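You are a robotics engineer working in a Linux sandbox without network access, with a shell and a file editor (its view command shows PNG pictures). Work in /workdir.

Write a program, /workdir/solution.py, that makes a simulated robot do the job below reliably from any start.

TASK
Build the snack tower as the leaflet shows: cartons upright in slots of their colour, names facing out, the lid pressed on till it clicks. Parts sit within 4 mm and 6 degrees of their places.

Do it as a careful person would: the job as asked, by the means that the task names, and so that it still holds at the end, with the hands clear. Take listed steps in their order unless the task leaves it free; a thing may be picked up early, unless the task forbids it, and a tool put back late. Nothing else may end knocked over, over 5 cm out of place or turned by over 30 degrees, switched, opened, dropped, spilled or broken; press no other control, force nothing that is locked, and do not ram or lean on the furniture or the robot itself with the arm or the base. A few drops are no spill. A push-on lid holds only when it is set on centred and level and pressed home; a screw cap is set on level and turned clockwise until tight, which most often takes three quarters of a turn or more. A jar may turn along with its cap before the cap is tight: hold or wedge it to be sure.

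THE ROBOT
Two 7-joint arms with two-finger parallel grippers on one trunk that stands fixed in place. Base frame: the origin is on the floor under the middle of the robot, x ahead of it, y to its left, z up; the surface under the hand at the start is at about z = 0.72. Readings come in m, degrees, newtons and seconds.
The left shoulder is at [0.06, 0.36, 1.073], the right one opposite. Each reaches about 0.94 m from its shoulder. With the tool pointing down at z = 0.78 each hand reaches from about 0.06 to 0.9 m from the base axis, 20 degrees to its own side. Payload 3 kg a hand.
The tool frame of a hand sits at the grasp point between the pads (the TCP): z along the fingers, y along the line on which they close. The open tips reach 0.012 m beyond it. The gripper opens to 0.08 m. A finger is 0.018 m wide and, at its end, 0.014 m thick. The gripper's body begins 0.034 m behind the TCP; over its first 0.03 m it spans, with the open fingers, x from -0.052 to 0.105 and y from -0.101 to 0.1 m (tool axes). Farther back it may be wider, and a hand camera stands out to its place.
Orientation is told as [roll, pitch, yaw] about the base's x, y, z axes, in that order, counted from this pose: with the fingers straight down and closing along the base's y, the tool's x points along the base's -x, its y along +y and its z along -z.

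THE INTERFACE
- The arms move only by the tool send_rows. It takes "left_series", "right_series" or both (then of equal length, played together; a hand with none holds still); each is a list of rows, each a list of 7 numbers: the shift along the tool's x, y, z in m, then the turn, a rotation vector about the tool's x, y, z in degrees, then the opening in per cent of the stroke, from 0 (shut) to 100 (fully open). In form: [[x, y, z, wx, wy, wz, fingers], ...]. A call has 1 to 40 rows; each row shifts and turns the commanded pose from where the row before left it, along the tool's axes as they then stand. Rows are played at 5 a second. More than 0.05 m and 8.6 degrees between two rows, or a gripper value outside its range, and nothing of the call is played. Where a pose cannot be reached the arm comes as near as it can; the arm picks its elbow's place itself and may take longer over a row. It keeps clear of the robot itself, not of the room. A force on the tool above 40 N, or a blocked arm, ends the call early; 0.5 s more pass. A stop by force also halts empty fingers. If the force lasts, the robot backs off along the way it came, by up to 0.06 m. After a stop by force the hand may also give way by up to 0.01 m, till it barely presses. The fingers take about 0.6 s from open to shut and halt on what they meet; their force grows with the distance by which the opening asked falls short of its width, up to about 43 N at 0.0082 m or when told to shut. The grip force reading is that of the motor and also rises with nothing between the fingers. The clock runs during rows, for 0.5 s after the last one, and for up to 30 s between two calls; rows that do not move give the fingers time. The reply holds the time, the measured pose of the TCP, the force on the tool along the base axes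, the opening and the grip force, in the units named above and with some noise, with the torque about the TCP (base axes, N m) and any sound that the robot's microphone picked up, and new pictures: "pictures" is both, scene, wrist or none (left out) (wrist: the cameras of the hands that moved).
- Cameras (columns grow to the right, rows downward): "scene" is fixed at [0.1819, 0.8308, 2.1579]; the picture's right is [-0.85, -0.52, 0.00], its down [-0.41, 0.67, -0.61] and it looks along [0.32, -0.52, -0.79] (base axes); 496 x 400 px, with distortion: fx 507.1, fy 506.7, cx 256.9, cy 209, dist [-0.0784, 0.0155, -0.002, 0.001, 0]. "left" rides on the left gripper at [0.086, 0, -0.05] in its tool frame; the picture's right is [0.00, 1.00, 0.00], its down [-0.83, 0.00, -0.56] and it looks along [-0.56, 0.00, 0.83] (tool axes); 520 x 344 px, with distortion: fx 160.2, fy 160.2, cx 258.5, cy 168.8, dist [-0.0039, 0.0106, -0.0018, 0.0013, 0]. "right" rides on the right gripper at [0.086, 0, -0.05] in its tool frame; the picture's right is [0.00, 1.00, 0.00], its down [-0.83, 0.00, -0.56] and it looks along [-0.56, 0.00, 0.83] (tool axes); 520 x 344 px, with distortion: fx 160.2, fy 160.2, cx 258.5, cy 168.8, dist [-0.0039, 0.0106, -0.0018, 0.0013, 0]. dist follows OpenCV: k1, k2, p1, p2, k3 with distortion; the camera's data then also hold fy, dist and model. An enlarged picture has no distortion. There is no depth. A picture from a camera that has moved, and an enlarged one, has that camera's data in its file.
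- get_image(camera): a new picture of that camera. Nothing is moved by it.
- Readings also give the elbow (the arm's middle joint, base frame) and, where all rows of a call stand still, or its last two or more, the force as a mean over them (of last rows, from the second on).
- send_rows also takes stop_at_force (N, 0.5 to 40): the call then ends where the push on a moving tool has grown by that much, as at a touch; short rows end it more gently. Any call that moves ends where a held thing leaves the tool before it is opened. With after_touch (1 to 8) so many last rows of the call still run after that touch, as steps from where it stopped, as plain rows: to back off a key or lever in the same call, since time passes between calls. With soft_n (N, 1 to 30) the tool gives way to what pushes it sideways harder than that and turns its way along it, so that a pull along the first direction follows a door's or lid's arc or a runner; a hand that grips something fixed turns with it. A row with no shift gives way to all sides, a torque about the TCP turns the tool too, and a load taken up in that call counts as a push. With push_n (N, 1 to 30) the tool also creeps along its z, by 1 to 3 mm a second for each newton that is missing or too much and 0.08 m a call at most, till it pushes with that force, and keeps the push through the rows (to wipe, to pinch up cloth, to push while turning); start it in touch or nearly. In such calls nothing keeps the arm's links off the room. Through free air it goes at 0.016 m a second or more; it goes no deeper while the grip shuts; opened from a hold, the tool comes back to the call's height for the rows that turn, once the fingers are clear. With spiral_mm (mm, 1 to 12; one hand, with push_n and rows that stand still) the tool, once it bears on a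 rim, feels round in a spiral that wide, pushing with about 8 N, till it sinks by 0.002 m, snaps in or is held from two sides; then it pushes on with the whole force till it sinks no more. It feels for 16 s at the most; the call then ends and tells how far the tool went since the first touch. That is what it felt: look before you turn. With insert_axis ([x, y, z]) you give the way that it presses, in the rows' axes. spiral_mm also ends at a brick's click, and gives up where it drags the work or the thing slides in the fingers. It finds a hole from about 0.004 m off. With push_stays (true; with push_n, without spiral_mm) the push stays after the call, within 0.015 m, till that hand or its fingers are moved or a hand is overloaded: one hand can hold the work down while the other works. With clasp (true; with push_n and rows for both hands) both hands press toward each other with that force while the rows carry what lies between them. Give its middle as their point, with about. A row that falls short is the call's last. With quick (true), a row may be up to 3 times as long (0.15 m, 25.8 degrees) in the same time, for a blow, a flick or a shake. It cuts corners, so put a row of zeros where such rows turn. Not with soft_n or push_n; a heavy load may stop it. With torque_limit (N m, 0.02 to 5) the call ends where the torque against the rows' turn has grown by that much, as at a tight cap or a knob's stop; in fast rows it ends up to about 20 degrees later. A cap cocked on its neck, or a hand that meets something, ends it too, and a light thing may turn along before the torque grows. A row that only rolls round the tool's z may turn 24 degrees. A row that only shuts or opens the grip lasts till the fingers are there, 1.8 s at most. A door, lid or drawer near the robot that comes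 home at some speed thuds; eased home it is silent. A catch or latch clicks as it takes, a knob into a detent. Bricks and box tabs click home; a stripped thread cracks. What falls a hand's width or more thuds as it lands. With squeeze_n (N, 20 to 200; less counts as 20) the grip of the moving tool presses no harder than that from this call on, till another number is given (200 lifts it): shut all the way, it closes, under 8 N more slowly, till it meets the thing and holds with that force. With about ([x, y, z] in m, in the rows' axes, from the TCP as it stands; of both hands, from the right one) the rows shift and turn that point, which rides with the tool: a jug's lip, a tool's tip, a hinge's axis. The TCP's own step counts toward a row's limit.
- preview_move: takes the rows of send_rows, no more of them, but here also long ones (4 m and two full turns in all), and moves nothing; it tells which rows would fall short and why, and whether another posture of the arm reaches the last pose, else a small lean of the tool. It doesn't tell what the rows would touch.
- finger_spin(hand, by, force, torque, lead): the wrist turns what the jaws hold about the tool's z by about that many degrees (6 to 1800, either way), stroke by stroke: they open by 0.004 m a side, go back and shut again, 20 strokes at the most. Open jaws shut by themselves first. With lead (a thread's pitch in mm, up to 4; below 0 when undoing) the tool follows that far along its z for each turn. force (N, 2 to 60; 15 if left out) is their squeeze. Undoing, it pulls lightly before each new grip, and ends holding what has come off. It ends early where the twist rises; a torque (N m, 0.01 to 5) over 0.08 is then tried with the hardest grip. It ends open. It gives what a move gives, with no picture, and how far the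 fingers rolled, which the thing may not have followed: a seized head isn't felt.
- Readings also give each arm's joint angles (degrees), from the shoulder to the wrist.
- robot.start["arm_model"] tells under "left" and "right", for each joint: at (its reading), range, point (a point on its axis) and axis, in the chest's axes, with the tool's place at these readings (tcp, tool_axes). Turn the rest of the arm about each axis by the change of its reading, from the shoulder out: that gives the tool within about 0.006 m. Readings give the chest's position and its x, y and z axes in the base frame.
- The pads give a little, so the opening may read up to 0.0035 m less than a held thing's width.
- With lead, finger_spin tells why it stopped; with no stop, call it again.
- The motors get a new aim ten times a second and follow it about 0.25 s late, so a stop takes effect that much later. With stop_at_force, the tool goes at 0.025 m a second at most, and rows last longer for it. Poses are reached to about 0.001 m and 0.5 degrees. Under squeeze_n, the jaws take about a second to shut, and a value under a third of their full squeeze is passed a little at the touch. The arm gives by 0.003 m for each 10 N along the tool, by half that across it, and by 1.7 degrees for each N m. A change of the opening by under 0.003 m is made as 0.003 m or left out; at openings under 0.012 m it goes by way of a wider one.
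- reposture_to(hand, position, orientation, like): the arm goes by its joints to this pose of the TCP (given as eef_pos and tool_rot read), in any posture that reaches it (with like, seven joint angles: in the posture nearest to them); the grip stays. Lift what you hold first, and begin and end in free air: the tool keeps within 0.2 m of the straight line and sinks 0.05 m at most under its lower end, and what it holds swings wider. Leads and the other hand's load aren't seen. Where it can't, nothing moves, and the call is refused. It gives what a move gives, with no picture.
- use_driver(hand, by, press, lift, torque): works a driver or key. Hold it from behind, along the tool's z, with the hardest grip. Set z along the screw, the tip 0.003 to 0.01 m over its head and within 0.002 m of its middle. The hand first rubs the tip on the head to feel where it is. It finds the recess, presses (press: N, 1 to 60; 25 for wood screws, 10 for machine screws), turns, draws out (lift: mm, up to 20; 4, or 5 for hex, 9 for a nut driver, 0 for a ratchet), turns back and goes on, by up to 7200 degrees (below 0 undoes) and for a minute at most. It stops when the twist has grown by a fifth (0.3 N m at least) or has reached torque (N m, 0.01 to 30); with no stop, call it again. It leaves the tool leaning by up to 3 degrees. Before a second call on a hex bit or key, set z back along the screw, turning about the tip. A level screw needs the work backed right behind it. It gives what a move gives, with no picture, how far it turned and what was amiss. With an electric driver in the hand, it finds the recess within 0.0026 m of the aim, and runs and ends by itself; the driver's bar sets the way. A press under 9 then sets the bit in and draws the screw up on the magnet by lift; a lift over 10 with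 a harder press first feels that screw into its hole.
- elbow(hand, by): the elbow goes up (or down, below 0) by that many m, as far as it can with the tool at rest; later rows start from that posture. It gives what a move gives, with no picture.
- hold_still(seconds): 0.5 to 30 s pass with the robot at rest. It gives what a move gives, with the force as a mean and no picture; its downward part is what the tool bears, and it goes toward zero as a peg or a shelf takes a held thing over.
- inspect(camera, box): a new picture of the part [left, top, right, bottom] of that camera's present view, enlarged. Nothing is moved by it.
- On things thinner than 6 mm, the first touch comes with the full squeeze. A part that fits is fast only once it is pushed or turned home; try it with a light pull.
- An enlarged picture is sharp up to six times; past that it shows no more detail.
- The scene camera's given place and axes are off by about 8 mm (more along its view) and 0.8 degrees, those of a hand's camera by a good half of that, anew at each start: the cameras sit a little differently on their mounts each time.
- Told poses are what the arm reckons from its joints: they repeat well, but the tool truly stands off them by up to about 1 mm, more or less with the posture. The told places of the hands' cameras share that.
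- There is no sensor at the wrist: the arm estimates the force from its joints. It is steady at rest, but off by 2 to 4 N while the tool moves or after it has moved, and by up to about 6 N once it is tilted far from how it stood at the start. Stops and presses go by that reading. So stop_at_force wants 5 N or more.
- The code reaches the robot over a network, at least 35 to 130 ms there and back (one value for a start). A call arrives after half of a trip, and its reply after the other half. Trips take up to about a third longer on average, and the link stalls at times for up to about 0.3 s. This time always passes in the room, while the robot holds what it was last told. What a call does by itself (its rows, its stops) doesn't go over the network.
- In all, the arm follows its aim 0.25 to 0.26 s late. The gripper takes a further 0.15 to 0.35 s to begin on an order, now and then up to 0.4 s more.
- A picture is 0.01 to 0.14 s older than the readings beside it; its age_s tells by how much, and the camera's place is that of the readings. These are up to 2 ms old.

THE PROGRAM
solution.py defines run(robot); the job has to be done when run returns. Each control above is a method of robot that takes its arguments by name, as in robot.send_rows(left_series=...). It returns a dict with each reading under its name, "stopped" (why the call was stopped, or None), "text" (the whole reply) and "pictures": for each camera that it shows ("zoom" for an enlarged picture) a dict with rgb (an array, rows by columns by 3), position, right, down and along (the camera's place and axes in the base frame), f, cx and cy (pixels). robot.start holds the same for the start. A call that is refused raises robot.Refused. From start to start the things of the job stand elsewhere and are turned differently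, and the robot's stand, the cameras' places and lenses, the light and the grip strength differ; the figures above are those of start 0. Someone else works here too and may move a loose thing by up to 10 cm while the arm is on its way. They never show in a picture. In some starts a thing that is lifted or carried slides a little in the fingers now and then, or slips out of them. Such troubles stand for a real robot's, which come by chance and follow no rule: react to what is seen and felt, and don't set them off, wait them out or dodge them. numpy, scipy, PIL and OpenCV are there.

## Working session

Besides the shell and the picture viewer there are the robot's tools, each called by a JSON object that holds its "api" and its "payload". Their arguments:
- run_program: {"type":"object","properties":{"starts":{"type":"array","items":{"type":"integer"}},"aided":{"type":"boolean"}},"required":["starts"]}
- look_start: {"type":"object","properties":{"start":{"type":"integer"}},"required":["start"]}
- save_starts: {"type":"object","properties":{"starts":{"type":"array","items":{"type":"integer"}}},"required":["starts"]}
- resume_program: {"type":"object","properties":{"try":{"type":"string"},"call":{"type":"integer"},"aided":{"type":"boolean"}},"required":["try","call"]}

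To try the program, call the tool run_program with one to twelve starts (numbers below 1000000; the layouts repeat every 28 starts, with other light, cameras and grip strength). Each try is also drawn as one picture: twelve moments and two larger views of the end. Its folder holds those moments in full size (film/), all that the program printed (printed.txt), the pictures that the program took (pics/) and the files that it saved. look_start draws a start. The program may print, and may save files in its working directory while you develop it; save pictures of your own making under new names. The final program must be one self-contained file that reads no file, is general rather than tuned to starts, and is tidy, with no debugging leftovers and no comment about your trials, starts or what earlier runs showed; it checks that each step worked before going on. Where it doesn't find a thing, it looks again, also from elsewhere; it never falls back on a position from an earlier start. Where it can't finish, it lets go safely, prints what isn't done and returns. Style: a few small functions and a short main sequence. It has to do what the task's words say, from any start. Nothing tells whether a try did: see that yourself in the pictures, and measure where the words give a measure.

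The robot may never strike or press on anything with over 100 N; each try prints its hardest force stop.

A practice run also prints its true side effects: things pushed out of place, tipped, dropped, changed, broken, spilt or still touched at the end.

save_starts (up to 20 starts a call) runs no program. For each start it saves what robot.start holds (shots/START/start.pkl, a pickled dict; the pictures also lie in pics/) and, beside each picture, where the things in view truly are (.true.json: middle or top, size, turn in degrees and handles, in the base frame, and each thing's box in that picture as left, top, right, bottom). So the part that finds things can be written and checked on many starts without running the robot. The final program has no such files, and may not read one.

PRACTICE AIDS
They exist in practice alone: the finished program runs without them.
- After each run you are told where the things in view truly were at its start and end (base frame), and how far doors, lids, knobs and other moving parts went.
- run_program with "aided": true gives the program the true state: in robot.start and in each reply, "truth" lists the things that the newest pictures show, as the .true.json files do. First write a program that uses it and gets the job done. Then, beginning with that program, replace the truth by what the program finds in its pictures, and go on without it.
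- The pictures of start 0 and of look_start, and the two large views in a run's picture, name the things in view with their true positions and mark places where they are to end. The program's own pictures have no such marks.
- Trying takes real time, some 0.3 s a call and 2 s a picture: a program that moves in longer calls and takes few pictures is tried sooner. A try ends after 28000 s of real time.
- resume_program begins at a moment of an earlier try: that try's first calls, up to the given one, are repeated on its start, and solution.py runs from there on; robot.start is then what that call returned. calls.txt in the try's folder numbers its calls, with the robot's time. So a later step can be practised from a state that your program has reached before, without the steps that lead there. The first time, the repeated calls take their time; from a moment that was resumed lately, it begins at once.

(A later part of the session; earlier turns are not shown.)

```bash
cd /workdir && for f in 10_geometry 20_vision 25_find 30_reach 40_arm 50_plan 60_job; do diff -u src_v11/$f.py src/$f.py; done; cat dev/f193.py
```

```text
--- src_v11/10_geometry.py	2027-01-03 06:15:23.857156088 +0000
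+++ src/10_geometry.py	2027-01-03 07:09:15.363295645 +0000
@@ -62,6 +62,13 @@
     return frame(z=height) @ pose
 
 
+def above(poses, height):
+    """Tool poses raised as straight as can be without the fingers sweeping sideways."""
+    poses = np.array(poses)
+    poses[..., :3, 3] += height * unit(UP - poses[..., 2:3, 1] * poses[..., :3, 1])
+    return poses
+
+
 def yaw_of(pose):
     return np.degrees(np.arctan2(pose[1, 0] - pose[0, 1], pose[0, 0] + pose[1, 1]))
 
--- src_v11/20_vision.py	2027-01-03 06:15:23.857167976 +0000
+++ src/20_vision.py	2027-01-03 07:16:07.265544332 +0000
@@ -4,6 +4,7 @@
 LEANING = np.array([0.005, 0.005, 0, 0.015, 0.015, 0.2])
 TUMBLED = np.array([0.008, 0.008, 0.008, 0.15, 0.15, 0.15])
 MOUNT = np.array([0.005, 0.005, 0.01, 0.008, 0.008, 0.008])
+DENT = 0.0015  # a carton that fell from the fingers is about this much thinner
 PRINTED_FRAMES = {  # slots in a tier, the distances of their frames' edges from its middle, half their width
     "large tier": (6, (0.0486, 0.0516, 0.0786, 0.0854), 0.0315),
     "small tier": (4, (0.0246, 0.0276, 0.0505, 0.0576), 0.0245),
@@ -110,7 +111,8 @@
                  apply(tip, ring(0.0022, 0))]
     for width, depth, bottom, top in SHAPES[part.kind]:
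         if depth:
-            corners = np.array([(1, 1), (1, -1), (-1, -1), (-1, 1)]) * [width / 2, depth / 2]
+            dent = DENT * (part.kind in CARTONS and part.fallen())
+            corners = np.array([(1, 1), (1, -1), (-1, -1), (-1, 1)]) * [width - dent, depth - dent] / 2
             for a, b in zip(corners, np.roll(corners, 1, 0)):
                 edges += [line((*a, top), (*b, top), 0.003), line((*a, bottom), (*b, bottom), 0.004)]
         else:
--- src_v11/25_find.py	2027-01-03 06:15:23.857118376 +0000
+++ src/25_find.py	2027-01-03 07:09:15.363119301 +0000
@@ -24,6 +24,7 @@
     "purple": (4, range(0, 180, 6), [("purple", 0.070, patch(0.038, 0.016))]),
     "topper": (1, range(-180, 0, 6), [("pink", 0.084, patch(0.056, 0.007))]),
 }
+BOX_LEANS = (0, 0), (15, 0), (35, 0), (10, 30), (10, -30)  # slopes along a fallen box and across it
 TOPPER_LEANS = (0.002, 0), (0.02, 13), (0.012, -18)  # the height of the fallen topper's card, and its slope
 STICK = np.outer(np.linspace(0.004, 0.044, 11), UP)
 CARD_FACE = apply(frame(z=CARD, roll=90), ring(0.02, 0)[:, 0])
@@ -130,21 +131,32 @@
     return [(0, patch(width, height), depth), (90, patch(depth, height), width)]
 
 
-def laid(kind, place, turn, top, lean=0):
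-    """The pose of a part that lies, or leans, with its middle over the place."""
-    middle = SHAPES[kind][0][3] / 2
-    return place @ frame(z=top / 2 + middle * np.sin(np.radians(lean)), roll=90 - lean) @ frame(z=-middle, yaw=turn)
+def laid(kind, place, turn, lean=0):
+    """The pose of a part that lies, or leans, on the table with its middle over the place."""
+    width, depth, _, height = SHAPES[kind][0]
+    tilt = frame(roll=90 - lean) @ frame(yaw=turn)
+    return place @ raised(tilt, abs(tilt[2, :3]) @ [width, depth or width, height] / 2) @ frame(z=-height / 2)
+
+
+def settled(box):
+    """The pose in which a fallen box comes to lie once nothing props it up."""
+    half = np.array(SHAPES[box.kind][0][:2]) / 2
+    face = np.argmax(abs(box.pose[2, :2]) / half)
+    normal = box.pose[:3, face] * np.sign(box.pose[2, face])
+    level = unit(np.cross(normal, UP)) * np.arccos(min(normal[2], 1))
+    return nudge(np.r_[box.pose[:2, 3], TABLE + half[face], level]) @ frame(*-box.pose[:3, 3]) @ box.pose
 
 
-def find_fallen(views, kind, known, ground):
+def find_fallen(views, kind, known, ground, least):
     """A list of the one lying or leaning box of a kind, on or near the ground, that the views bear out best."""
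-    best, found = 0.72, []
+    best, found = least, []
     for turn, covered, top in rests(kind):
         marks = [(colour, 0.8 * top, covered) for colour in (colour_of(kind), "white", "vivid")]
         spots = [spot.pose for spot, score in candidates(views, kind, 6, known, range(0, 180, 10), marks)
                  if score > 0.05 and cv2.pointPolygonTest(ground, tuple(spot.pose[:2, 3]), True) > -0.12]
-        for spot, lean, yaw in product(spots[:3], (0, 15, 35), (-10, 0, 10, 170, 180, 190)):
-            part, slack = Part(kind, laid(kind, spot @ frame(yaw=yaw), turn, top, lean)), TUMBLED if lean else ON_TABLE
+        for spot, (lean, roll), yaw in product(spots[:3], BOX_LEANS, (-10, 0, 10, 170, 180, 190)):
+            part = Part(kind, laid(kind, spot @ frame(yaw=yaw), turn + roll, lean))
+            slack = TUMBLED if lean else ON_TABLE
             if fit(views, part, known, slack, 0.01, raised(spot, top)) > 0.75 * best:
                 if (share := match(views, part, known, slack) - 0.05 * (lean > 0)) > best:
                     best, found = share, [part]
--- src_v11/30_reach.py	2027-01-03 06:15:23.857105818 +0000
+++ src/30_reach.py	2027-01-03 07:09:15.363432573 +0000
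@@ -89,7 +89,7 @@
         free = gap > TIGHTEST
         if free.any():
             balls = hand_balls(widths[free] + play)
-            gap[free] = np.minimum(gap[free], clearance(sides[free], raised(poses[free], height), balls, solids, 0.014))
+            gap[free] = np.minimum(gap[free], clearance(sides[free], above(poses[free], height), balls, solids, 0.014))
     return cost + np.select([gap > TIGHT, gap > TIGHTEST], [4 * (1 - gap / 0.014) ** 2, 50 - gap / 0.0002], np.inf)
 
 
--- src_v11/50_plan.py	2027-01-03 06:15:23.857071463 +0000
+++ src/50_plan.py	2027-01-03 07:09:15.364208478 +0000
@@ -56,9 +56,9 @@
 
 
 def presses(part):
-    """Ways to hold the shut fingertips just over a lying box."""
+    """Ways to hold the shut fingertips just over a fallen box once it lies flat."""
     height = SHAPES[part.kind][0][3]
-    spots = apply(part.pose, np.outer((0.016, height / 2, height - 0.016), UP))
+    spots = apply(settled(part), np.outer((0.016, height / 2, height - 0.016), UP))
     return grip_table([(inv(part.pose) @ frame(x, y, 2 * z - TABLE + 0.003, yaw, tilt)
                         @ frame(x=-0.009 * np.sign(tilt), z=0.012) @ DOWN, 0.0, (tilt / 25) ** 2)
                        for (x, y, z), yaw, tilt in product(spots, range(0, 360, 15), range(-50, 51, 10))])
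@@ -178,8 +178,8 @@
         """The move that lays a fallen part down where it is easier to stand up, on the table or at these goals."""
         places = self.free_places(part, [], 0.045 if part.kind in BOXES else CARD)
         ways, solids = grips_for(part), self.solids(part)
-        ends = [laid(part.kind, place, turn + flip, top) for place in places
-                for turn, _, top in rests(part.kind) for flip in (0, 180)]
+        ends = [laid(part.kind, place, turn + flip) for place in places
+                for turn, _, _ in rests(part.kind) for flip in (0, 180)]
         if not ends:
             return NO_MOVE
         ways = ways[ways.cost < 1]
@@ -188,19 +188,19 @@
 
     def drag(self, part):
         """The move that draws a lying box over the table, under the fingertips, to where it can be gripped."""
-        if abs(part.pose[2, 2]) > 0.1:
+        if abs(part.pose[2, 2]) > 0.3:
             return NO_MOVE
         ways, solids, rim = presses(part), self.solids(part), outline(part)[0][:, 0]
         start = efforts(ways, [part.pose], 0, solids)[0]
-        easiest, moves = np.argsort(start)[:40], []
+        easiest, flat, moves = np.argsort(start)[:40], inv(part.pose) @ settled(part), []
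         for heading in range(0, 360, 15):
             path = np.array([frame(*far * frame(yaw=heading)[:3, 0]) @ part.pose for far in np.arange(7) * 0.02])
-            gaps = distance(apply(path, rim), solids_of(self.parts, part)).min(1)
+            gaps = distance(apply(path @ flat, rim), solids_of(self.parts, part)).min(1)
             inside = [cv2.pointPolygonTest(self.ground, tuple(pose[:2, 3]), True) for pose in path]
             free = (gaps >= min(gaps[0], 0.004)) & (np.array(inside) >= min(inside[0], -0.03))
             path = path[np.logical_and.accumulate(free)]
             costs = np.maximum.accumulate(efforts(ways[easiest], path, 0, solids))
-            costs += efforts(grips_for(part), path, PICK_PLAY, solids).min(1, keepdims=True)
+            costs += efforts(grips_for(part), path @ flat, PICK_PLAY, solids).min(1, keepdims=True)
             moves += [Move(cost.min(), part, ways[easiest[cost.argmin()]], end) for cost, end in zip(costs, path)][1:]
         return cheapest(moves)
 
--- src_v11/60_job.py	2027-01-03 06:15:23.857180443 +0000
+++ src/60_job.py	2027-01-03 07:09:15.364959913 +0000
@@ -80,7 +80,7 @@
         if share < 0.6 or self.update(views):
             self.survey()
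 
-    def update(self, views):
+    def update(self, views, least=0.72):
         """Measures every part anew, and searches for those that have left their places; names the missing."""
         scene, parts, tier = self.scene, self.scene.parts, self.scene.one("large tier")
         if not self.confirm(views, tier):
@@ -92,7 +92,7 @@
             self.confirm(views, part, SURE) if part.seat is None else not self.likeness(views, part)[0] < 0.3)]
         for kind in complete(views, parts, SURE):
             if kind in BOXES:
-                parts += find_fallen(views, kind, solids_of(parts), scene.ground)
+                parts += find_fallen(views, kind, solids_of(parts), scene.ground, least)
             elif kind == "topper":
                 parts += find_fallen_topper(views, solids_of(parts))
         missing = complete(views, parts)
@@ -108,7 +108,7 @@
         views = []
         for shift in SHIFTS:
             views = views[-2 * len(OVERVIEW):] + self.overview(shift)
-            self.missing = self.update(views)
+            self.missing = self.update(views, 0.65) if shift == SHIFTS[-1] else self.update(views)
             if not self.missing or self.scene.fallen() and "topper" not in self.missing:
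                 return
         raise Stuck("not found: " + ", ".join(self.missing))
@@ -183,20 +183,24 @@
 
     # ------------------------------------------------------------ handling
 
-    def reach_for(self, move):
-        """Comes over the part, measures it once more and goes down around it."""
+    def come_over(self, move):
+        """Brings the hand over the part, and measures it once more."""
         arm, part = self.call_up(move.grip.side), move.part
         arm.opening = move.grip.width + PICK_PLAY if move.grip.width else 0
-        hover = raised(part.pose @ move.grip.hold, HOVER)
+        hover = above(part.pose @ move.grip.hold, HOVER)
         views = self.looks_at(arm, part, hover)
         if not (self.confirm(views, part) or self.confirm(views + self.looks_at(arm, part, hover, True), part)):
             self.doubt(part)
         self.check_around(views[-1], part)
-        goal = part.pose @ move.grip.hold
-        arm.slide(raised(goal, HOVER))
-        if not arm.slide(goal, 0.005, stop_at_force=8):
-            arm.slide(raised(arm.aim, HOVER))
-            raise Surprise(f"the hand met something on its way to the {part.kind}")
+        arm.slide(above(part.pose @ move.grip.hold, HOVER))
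+        return arm
+
+    def reach_for(self, move):
+        """Goes down around the part."""
+        arm = self.come_over(move)
+        if not arm.slide(move.part.pose @ move.grip.hold, 0.005, stop_at_force=8):
+            arm.slide(above(arm.aim, HOVER))
+            raise Surprise(f"the hand met something on its way to the {move.part.kind}")
         return arm
 
     def slide_tier(self, move):
@@ -211,16 +215,15 @@
             raise Surprise("the large tier did not follow")
 
     def drag(self, move):
-        """Presses the shut fingertips on a lying box and draws it over the table."""
-        arm, part = self.reach_for(move), move.part
-        arm.slide(raised(arm.aim, -0.01), 0.001, stop_at_force=5)
-        arm.slide(raised(arm.aim, -0.0015))
+        """Presses the shut fingertips on a fallen box and draws it over the table."""
+        arm, part = self.come_over(move), move.part
+        arm.slide(raised(arm.aim, -HOVER - 0.01), 0.0015, stop_at_force=5)
         start = arm.aim
-        arm.slide(frame(*(move.end - part.pose)[:2, 3]) @ start, 0.005, stop_at_force=15)
+        arm.slide(frame(*(move.end - part.pose)[:2, 3]) @ start, 0.003, push_n=7, stop_at_force=15)
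         part.pose = frame(*(arm.aim - start)[:2, 3]) @ part.pose
         arm.slide(raised(arm.aim, HOVER), 0.01)
-        if not self.confirm([arm.look()], part):
-            raise Surprise(f"the {part.kind} did not follow")
+        if not self.confirm([arm.look()], part, SURE):
+            raise Surprise(f"the {part.kind} lies otherwise now")
 
     def take(self, move):
         arm, part, hold = self.reach_for(move), move.part, move.grip.hold
exec(open('a193.py').read().split("if __name__")[0])
import common
from fallen_data import cases
def shares(W,p,K,slack):
    o=[]
    for d in (0,.001,.0015,.002,.0025):
        common.DENT=d;o.append('%.2f'%match(W,copy(p),K,slack))
    common.DENT=.0015;return ' '.join(o)
parts[:]=[p for p in parts if not(p.kind=='yellow' and p.pose[0,3]>.6)]
W=V[69:77]
r=Part('yellow',laid('yellow',frame(.6337,.158,TABLE,145),-27));match(W,r,solids_of(parts),TUMBLED);print('rolled',shares(W,r,solids_of(parts),TUMBLED))
q=Part('yellow',laid('yellow',frame(.6337,.158,TABLE,145),0));print('  false flat',shares(W,q,solids_of(parts),ON_TABLE));parts.append(r)
p=Part('yellow',laid('yellow',frame(.7232,.228,TABLE,160),0));fit(V[16:24],p,solids_of(parts),scope=.01);print('after 1',shares(V[16:24],p,solids_of(parts),ON_TABLE),'|',shares(V[25:26],p,solids_of(parts),ON_TABLE))
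p=Part('yellow',laid('yellow',frame(.7216,.2084,TABLE,80),0));fit(W,p,solids_of(parts),scope=.01);print('after 3',shares(W,p,solids_of(parts),ON_TABLE),'|',shares(V[68:69],p,solids_of(parts),ON_TABLE))
for run,V,W,T in cases():
    parts=list(W[-1].parts)
    for t in sorted(T,key=lambda t:-t['size'][1]):
        k=KIND[t['name'].split()[0]]
        if k=='topper': continue
        t0=time.time();K=solids_of(parts);F=find_fallen(W,k,K,cv2.convexHull(np.float32([(.4,-.6),(.4,.4),(1,.4),(1,-.6)])),.65);parts+=F
        s='%s %s z%.3f %.0fs'%(run,k,t['centre'][2],time.time()-t0)
        for p in F:
            c=apply(p.pose,np.array([[0,0,SHAPES[k][-1][3]/2]]))[0]
            e=min([c-t['centre'] for t in T if KIND[t['name'].split()[0]]==k],key=np.linalg.norm)
            s+=' slopes %s err %s '%(np.degrees(np.arcsin(p.pose[2,:3].clip(-1,1))).round(),(e*1000).round())+shares(W,p,K,ON_TABLE)
        print(s)
```

```bash
cd /workdir && cat src/10_geometry.py src/20_vision.py
```

```text
"""Builds the snack tower of the leaflet.

The hand cameras find the parts by colour and measure them by their edges. Each part is
gripped so that both its place on the table and its seat are in reach and clear of the rest,
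measured again in the fingers, set in by feel and looked at once more.
"""
from collections import namedtuple
from contextlib import suppress
from copy import copy
from functools import cache
from itertools import permutations, product

import cv2
import numpy as np
from scipy.ndimage import gaussian_filter1d
from scipy.spatial.transform import Rotation

# ---------------------------------------------------------------- geometry (metres, degrees)

TABLE = 0.72
UP = np.array([0.0, 0.0, 1.0])
DOWN = np.diag([-1.0, 1.0, -1.0, 1.0])


def frame(x=0.0, y=0.0, z=0.0, yaw=0.0, pitch=0.0, roll=0.0):
    pose = np.eye(4)
    pose[:3, :3] = Rotation.from_euler("xyz", [roll, pitch, yaw], degrees=True).as_matrix()
    pose[:3, 3] = x, y, z
    return pose


def nudge(change):
    """The pose of a shift followed by a rotation vector in radians."""
    pose = np.eye(4)
    pose[:3, :3] = Rotation.from_rotvec(change[3:]).as_matrix()
    pose[:3, 3] = change[:3]
    return pose


def change_of(pose):
    return np.r_[pose[:3, 3], Rotation.from_matrix(pose[:3, :3]).as_rotvec()]


def inv(pose):
    return np.linalg.inv(pose)


def apply(pose, points):
    """Points (n, 3) carried by one pose or by each of a stack of poses."""
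    return points @ np.swapaxes(pose[..., :3, :3], -1, -2) + pose[..., None, :3, 3]


def unit(vectors):
    return vectors / np.maximum(np.linalg.norm(vectors, axis=-1, keepdims=True), 1e-12)


def dot(a, b):
    return (a * b).sum(-1, keepdims=True)


def raised(pose, height):
    return frame(z=height) @ pose


def above(poses, height):
    """Tool poses raised as straight as can be without the fingers sweeping sideways."""
    poses = np.array(poses)
    poses[..., :3, 3] += height * unit(UP - poses[..., 2:3, 1] * poses[..., :3, 1])
    return poses


def yaw_of(pose):
    return np.degrees(np.arctan2(pose[1, 0] - pose[0, 1], pose[0, 0] + pose[1, 1]))


def upright(pose, height):
    return frame(*pose[:2, 3], height, yaw_of(pose))


def wrap(angle, period=360):
    return (angle + period / 2) % period - period / 2


def apart(a, b):
    """Distance and angle between two poses."""
    step = inv(a) @ b
    return np.linalg.norm(step[:3, 3]), np.degrees(Rotation.from_matrix(step[:3, :3]).magnitude())


def distance(points, solids):
    """Signed distance of points from the nearest solid; a solid without depth is a cylinder."""
    nearest = np.ones(points.shape[:-1])
    for pose, (width, depth, bottom, top) in solids:
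        x, y, z = np.moveaxis((points - pose[:3, 3]) @ pose[:3, :3], -1, 0)
        out = [np.maximum(bottom - z, z - top)]
        out += [abs(x) - width / 2, abs(y) - depth / 2] if depth else [np.hypot(x, y) - width / 2]
        outside = np.sqrt(sum(np.maximum(d, 0) ** 2 for d in out))
        nearest = np.minimum(nearest, outside + np.minimum(np.maximum.reduce(out), 0))
    return nearest


# ---------------------------------------------------------------- the kit
# A part's frame stands in the middle of its foot; its name, or the tier's bow, faces along -y.

CARTONS = ("yellow", "green", "purple")
BOXES = (*CARTONS, "column")
ROUND = ("small tier", "lid")
CARD = 0.078  # how far the middle of the topper's card is from the tip of its stick
SHAPES = {  # solids as width, depth (None: round), bottom, top
    "large tier": [(0.184, None, 0, 0.022)],
    "yellow": [(0.052, 0.020, 0, 0.088)],
    "green": [(0.052, 0.020, 0, 0.088)],
    "column": [(0.036, 0.036, 0, 0.090), (0.022, 0.022, 0.090, 0.103)],
    "small tier": [(0.124, None, 0, 0.022), (0.026, None, 0.022, 0.078), (0.015, None, 0.078, 0.085)],
    "purple": [(0.038, 0.016, 0, 0.070)],
    "lid": [(0.108, None, 0, 0.012), (0.024, None, 0.012, 0.036)],
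    "topper": [(0.0044, None, 0, 0.050)],
    "stand": [(0.04, 0.04, 0, 0.03)],
    "rack": [(0.28, 0.085, 0, 0.034)],
    "leaflet": [],
}
OFF_CENTRE = {
    "large tier": [(frame(y=-0.1), (0.058, 0.022, 0, 0.022))],
    "rack": [(frame(0.06 * i - 0.004, 0.0225 if i % 2 else -0.0225), shape) for i in range(-2, 3)
             for shape in ((0.008, 0.008, 0, 0.1), (0.007, 0.068, 0.098, 0.254))],
    "topper": [(frame(z=CARD, roll=90), (0.062, None, -0.001, 0.001))],
    "leaflet": [(frame(roll=-36), (0.43, 0.012, 0, 0.335))],
}
LARGE_SLOTS = [frame(yaw=yaw) @ frame(y=-0.065, z=0.006) for yaw in range(0, 360, 60)]
SMALL_SLOTS = [frame(yaw=yaw) @ frame(y=-0.039, z=0.006) for yaw in range(0, 360, 90)]
STEPS = {  # in the leaflet's order: what holds the part, its seats there, how deep it goes in
    "yellow": ("large tier", LARGE_SLOTS[0::2], 0.016),
    "green": ("large tier", LARGE_SLOTS[1::2], 0.016),
    "column": ("large tier", [frame(z=0.006)], 0.016),
    "small tier": ("column", [frame(z=0.090)], 0.013),
    "purple": ("small tier", SMALL_SLOTS, 0.016),
    "lid": ("small tier", [frame(z=0.078)], 0.007),
    "topper": ("lid", [frame(z=0.0115)], 0.0245),
}
SYMMETRY = {"column": 4, "small tier": 4, "lid": 8, "topper": 2}
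GRIPS = {  # height of the grip, width between the pads for each turn of the hand, greatest tilt
    "large tier": (0.023, dict.fromkeys(range(0, 360, 90), 0.0), 20),  # shut fingers in its socket
    "yellow": (0.076, {0: 0.020, 90: 0.052, 180: 0.020, 270: 0.052}, 40),
    "green": (0.076, {0: 0.020, 90: 0.052, 180: 0.020, 270: 0.052}, 40),
    "column": (0.079, dict.fromkeys(range(0, 360, 90), 0.036), 40),
    "small tier": (0.062, dict.fromkeys(range(0, 360, 15), 0.026), 30),
    "purple": (0.059, {0: 0.016, 90: 0.038, 180: 0.016, 270: 0.038}, 40),
    "lid": (0.029, dict.fromkeys(range(0, 360, 15), 0.024), 30),
    "topper": (0.090, {0: 0.002, 180: 0.002}, 40),
}


class Part:
    def __init__(self, kind, pose):
        self.kind, self.pose = kind, pose
        self.seat = None  # the number of its seat once it is in the tower
        self.read = kind not in CARTONS  # whether its print has told which way round it is
        self.tried = []  # the grips of its moves that have not ended well

    def fallen(self):
        return self.pose[2, 2] < 0.9

    def solids(self):
        return [(self.pose, shape) for shape in SHAPES[self.kind]] + [
            (self.pose @ pose, shape) for pose, shape in OFF_CENTRE.get(self.kind, [])]


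def solids_of(parts, *but):
    return [solid for part in parts if part not in but for solid in part.solids()]


# ---------------------------------------------------------------- seeing

ON_TABLE = np.array([0.01, 0.01, 0, 0, 0, 0.2])  # how far a fit may shift (m) and turn (rad) a pose
LEANING = np.array([0.005, 0.005, 0, 0.015, 0.015, 0.2])
TUMBLED = np.array([0.008, 0.008, 0.008, 0.15, 0.15, 0.15])
MOUNT = np.array([0.005, 0.005, 0.01, 0.008, 0.008, 0.008])
DENT = 0.0015  # a carton that fell from the fingers is about this much thinner
PRINTED_FRAMES = {  # slots in a tier, the distances of their frames' edges from its middle, half their width
    "large tier": (6, (0.0486, 0.0516, 0.0786, 0.0854), 0.0315),
    "small tier": (4, (0.0246, 0.0276, 0.0505, 0.0576), 0.0245),
}


def hidden(eye, points, solids, skin=0.0004):
    """Whether a solid lies between the eye and each of the points."""
    covered = np.zeros(points.shape[:-1], bool)
    for pose, (width, depth, bottom, top) in solids:
        start, way = (eye - pose[:3, 3]) @ pose[:3, :3], (points - eye) @ pose[:3, :3] + 1e-12
        half = np.array([width, depth or width]) / 2 - skin
        low, high = (np.r_[-half, bottom + skin] - start) / way, (np.r_[half, top - skin] - start) / way
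        enter, leave = np.minimum(low, high).max(-1), np.maximum(low, high).min(-1)
        if not depth:
            a, b = (way[..., :2] ** 2).sum(-1), way[..., :2] @ start[:2]
            root = np.sqrt(np.maximum(b ** 2 - a * (start[:2] @ start[:2] - half[0] ** 2), 0))
            enter, leave = np.maximum(enter, (-b - root) / a), np.minimum(leave, (-b + root) / a)
        covered |= (enter < leave) & (enter < 1) & (leave > 0)
    return covered


class View:
    """An undistorted picture of a hand's camera."""

    def __init__(self, arm, picture, tool, gap):
        self.arm, self.rgb = arm, picture["rgb"].astype(np.float32)
        self.focal, self.middle = picture["f"], np.array([picture["cx"], picture["cy"]])
        self.told = frame(*picture["position"])
        self.told[:3, :3] = Rotation.from_matrix(
            np.column_stack([picture[axis] for axis in ("right", "down", "along")])).as_matrix()
        self.masks = {}
        self.hand = [(tool, (0.066, 0.21, -0.1, -0.031))] + [
            (tool @ frame(y=side * (gap / 2 + out)), shape) for side in (-1, 1) for out, shape in FINGER_BLOCKS]

    def camera(self):
        return self.told @ self.arm.mount

    def project(self, points):
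        local = apply(inv(self.camera()), points)
        return local[..., :2] / np.maximum(local[..., 2:], 1e-4) * self.focal + self.middle

    def shows(self, points, solids=()):
        pixels = self.project(points)
        inside = ((pixels > 2) & (pixels < np.array(self.rgb.shape[1::-1]) - 3)).all(-1)
        return inside & ~hidden(self.camera()[:3, 3], points, [*self.hand, *solids])

    def sample(self, pixels, image=None):
        image = self.rgb if image is None else image
        flat = pixels.reshape(len(pixels), -1, 2).astype(np.float32)
        values = cv2.remap(image, flat, None, cv2.INTER_LINEAR, borderMode=cv2.BORDER_REPLICATE)
        return values.reshape(pixels.shape[:-1] + image.shape[2:])

    def mask(self, colour):
        """Where the picture has this colour, judged against the grey of the table."""
        if colour not in self.masks:
            balanced = cv2.GaussianBlur(self.rgb / np.float32(self.arm.grey), (0, 0), 0.6)
            hsv = cv2.cvtColor(balanced, cv2.COLOR_RGB2HSV)
            self.masks[colour] = np.float32(cv2.inRange(hsv, *COLOURS[colour]) > 0)
        return self.masks[colour]


COLOURS = {  # least and greatest hue, saturation and brightness
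    "yellow": ((36, 0.35, 0.5), (75, 1, 9)), "green": ((115, 0.14, 0.2), (165, 1, 9)),
    "purple": ((245, 0.17, 0.25), (295, 1, 9)), "pink": ((320, 0.26, 0.6), (355, 1, 9)),
    "white": ((0, 0, 1.35), (360, 0.2, 9)), "wood": ((10, 0.25, 0.4), (38, 1, 9)),
    "vivid": ((0, 0.15, 0), (360, 1, 9)),
}
FINGER_BLOCKS = [(0.008, (0.021, 0.017, -0.012, 0.013)), (0.016, (0.026, 0.028, -0.024, -0.006)),
                 (0.026, (0.026, 0.034, -0.034, -0.018))]


def line(start, end, spacing=0.004):
    """Samples of an edge: pairs of points close behind each other."""
    start, way = np.array(start, float), np.subtract(end, start)
    count = max(int(np.linalg.norm(way) / spacing), 2)
    return start + ((np.arange(count) + 0.5)[:, None, None] / count + [[0], [0.001]]) * way


def ring(radius, height):
    angles = np.linspace(0, 2 * np.pi, int(radius * 900) + 16, endpoint=False)[:, None] + [0, 0.001]
    return np.stack([radius * np.cos(angles), radius * np.sin(angles), np.full_like(angles, height)], -1)


def white_edges(kind):
    """Borders of the white tops, each running with the white on its left."""
    if kind not in ("large tier", *ROUND):
        return []
    width, _, _, top = SHAPES[kind][0]
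    count, radii, half = PRINTED_FRAMES.get(kind, (0, (0, 0), 0))
    lines = [line((-x, -r, top), (x, -r, top), 0.006) for r, x in zip(radii, 0.85 * half * np.array([1, -1, 1, -1]))]
    lines += [line((half, 0.001 - radii[-1], top), (half, -radii[-2], top))[:, ::-1],
              line((-half, 0.001 - radii[-1], top), (-half, -radii[-2], top))]
    return [ring(width / 2, top)] + [apply(frame(yaw=360 * i / count), edge) for i in range(count) for edge in lines]


def outline(part, eye=np.ones(3)):
    """Samples of a part's edges in its frame, for an eye at that place, and which border on white."""
    edges = white_edges(part.kind)
    white = sum(map(len, edges))
    if part.kind == "topper":
        tip = nudge(np.r_[0, 0, 0.0022, np.cross(UP, unit(eye * [1, 1, 0])) * np.arccos(unit(eye)[2])])
        edges = [apply(frame(y=np.sign(eye[1]) * 0.0007, z=CARD, roll=90), ring(0.0287, 0)),
                 apply(tip, ring(0.0022, 0))]
    for width, depth, bottom, top in SHAPES[part.kind]:
        if depth:
            dent = DENT * (part.kind in CARTONS and part.fallen())
            corners = np.array([(1, 1), (1, -1), (-1, -1), (-1, 1)]) * [width - dent, depth - dent] / 2
            for a, b in zip(corners, np.roll(corners, 1, 0)):
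                edges += [line((*a, top), (*b, top), 0.003), line((*a, bottom), (*b, bottom), 0.004)]
        else:
            spread = np.arccos(min(width / 2 / np.hypot(*eye[:2]), 1))
            angles = np.arctan2(eye[1], eye[0]) + np.array([-spread, spread])
            corners = width / 2 * np.column_stack([np.cos(angles), np.sin(angles)])
            edges += [ring(width / 2, top)] * (0.01 < width < 0.1)
        edges += [line((*corner, bottom), (*corner, top), 0.006) for corner in corners]
    samples = np.concatenate(edges)
    return samples, np.arange(len(samples)) < white


def nearest_edges(view, samples, white, scope):
    """For each sample: its normal in the picture, and how far along it the likeliest edge lies."""
    pixels = view.project(samples)
    along = unit(pixels[:, 1] - pixels[:, 0])
    normal = along[:, ::-1] * [1, -1]
    steps = np.arange(-1, 1.001, 1 / (int(5 * scope.max()) + 6)) * (2.5 * scope.max() + 3)
    pitch = steps[1] - steps[0]
    colours = np.log(60 + view.sample(pixels[:, None, None, 0] + steps[:, None, None] * normal[:, None, None]
                                      + np.array([[-1.2], [0], [1.2]]) * along[:, None, None]).mean(2))
    slope, whiter = [gaussian_filter1d(c, 0.7 / pitch, axis=1, order=1) / pitch for c in (colours, colours.min(2))]
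    slope = np.where(white[:, None], 1.5 * whiter, np.linalg.norm(slope, axis=2))
    before, here, after = slope[:, :-2], slope[:, 1:-1], slope[:, 2:]
    shift = steps[1:-1] + pitch / 2 * (before - after) / np.minimum(before - 2 * here + after, -1e-9)
    score = (here >= before) * (here >= after) * np.sqrt(np.maximum(here - 0.018, 0))
    score = score * np.exp(-0.5 * (steps[1:-1] / scope[:, None]) ** 2)
    best = np.arange(len(samples)), score.argmax(1)
    return normal, np.where(score[best] > 0.003, shift[best], 99)


def fit(views, part, others, slack=ON_TABLE, scope=0.003, pivot=None, arms=(), give=0.0):
    """Moves the part about the pivot, and these arms' cameras, till its outline lies on the pictures' edges.

    The part may be squeezed by about `give` a side along the pivot's y.
    Returns the share of the outline that was found; NaN where too little of it is in view.
    """
    pivot = frame(*part.pose[:3, 3]) if pivot is None else pivot
    offset, mounts = inv(pivot) @ part.pose, [arm.mount for arm in arms]
    slack = np.concatenate([slack] + [MOUNT] * len(arms) + [[give]])
    change, share = np.zeros(len(slack)), 0
    for scope in np.r_[np.geomspace(scope, 0.0005, 7), 0.0004]:
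        rows, misses, scales = [], [], []
        for view in views:
            to_camera = inv(view.camera()) @ part.pose
            samples, white = outline(part, inv(to_camera)[:3, 3])
            seen = view.shows(apply(part.pose, samples[:, 0]), others + part.solids())
            if seen.any():
                samples = samples[seen]
                local, lever = apply(to_camera, samples[:, 0]), apply(offset, samples[:, 0])
                pixels = np.maximum(max(scope, give) * view.focal / local[:, 2], 0.8)
                normal, miss = nearest_edges(view, apply(part.pose, samples), white[seen], pixels)
                pull = np.c_[normal, -dot(normal, local[:, :2]) / local[:, 2:]] * view.focal / local[:, 2:]
                own = pull @ (to_camera @ inv(offset))[:3, :3]
                rows.append(np.hstack([own, np.cross(lever, own)] + [
                    np.c_[-pull, np.cross(pull, local)] * (arm is view.arm) for arm in arms
                ] + [own[:, 1:2] * lever[:, 1:2] / abs(lever[:, 1]).max()]))
                misses.append(miss)
                scales.append(pixels)
        if sum(map(len, rows)) < 15:
            return np.nan
        rows, miss, scale = np.vstack(rows) * slack, np.concatenate(misses), np.concatenate(scales)
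        step = np.zeros(len(slack))
        for _ in range(5):
            weighted = rows.T * (miss < 99) / (1.2 * scale ** 2 + 4 * (miss - rows @ step) ** 2)
            step = np.linalg.solve(weighted @ rows + np.eye(len(slack)), weighted @ miss - change)
        change[:-1] += step[:-1]
        share = np.mean(abs(miss - rows @ step) < 1.5 * scale)
        moves = [nudge(move) for move in (change * slack)[:-1].reshape(-1, 6)]
        part.pose = pivot @ moves[0] @ offset
        for arm, mount, move in zip(arms, mounts, moves[1:]):
            arm.mount = mount @ move
    return share
```

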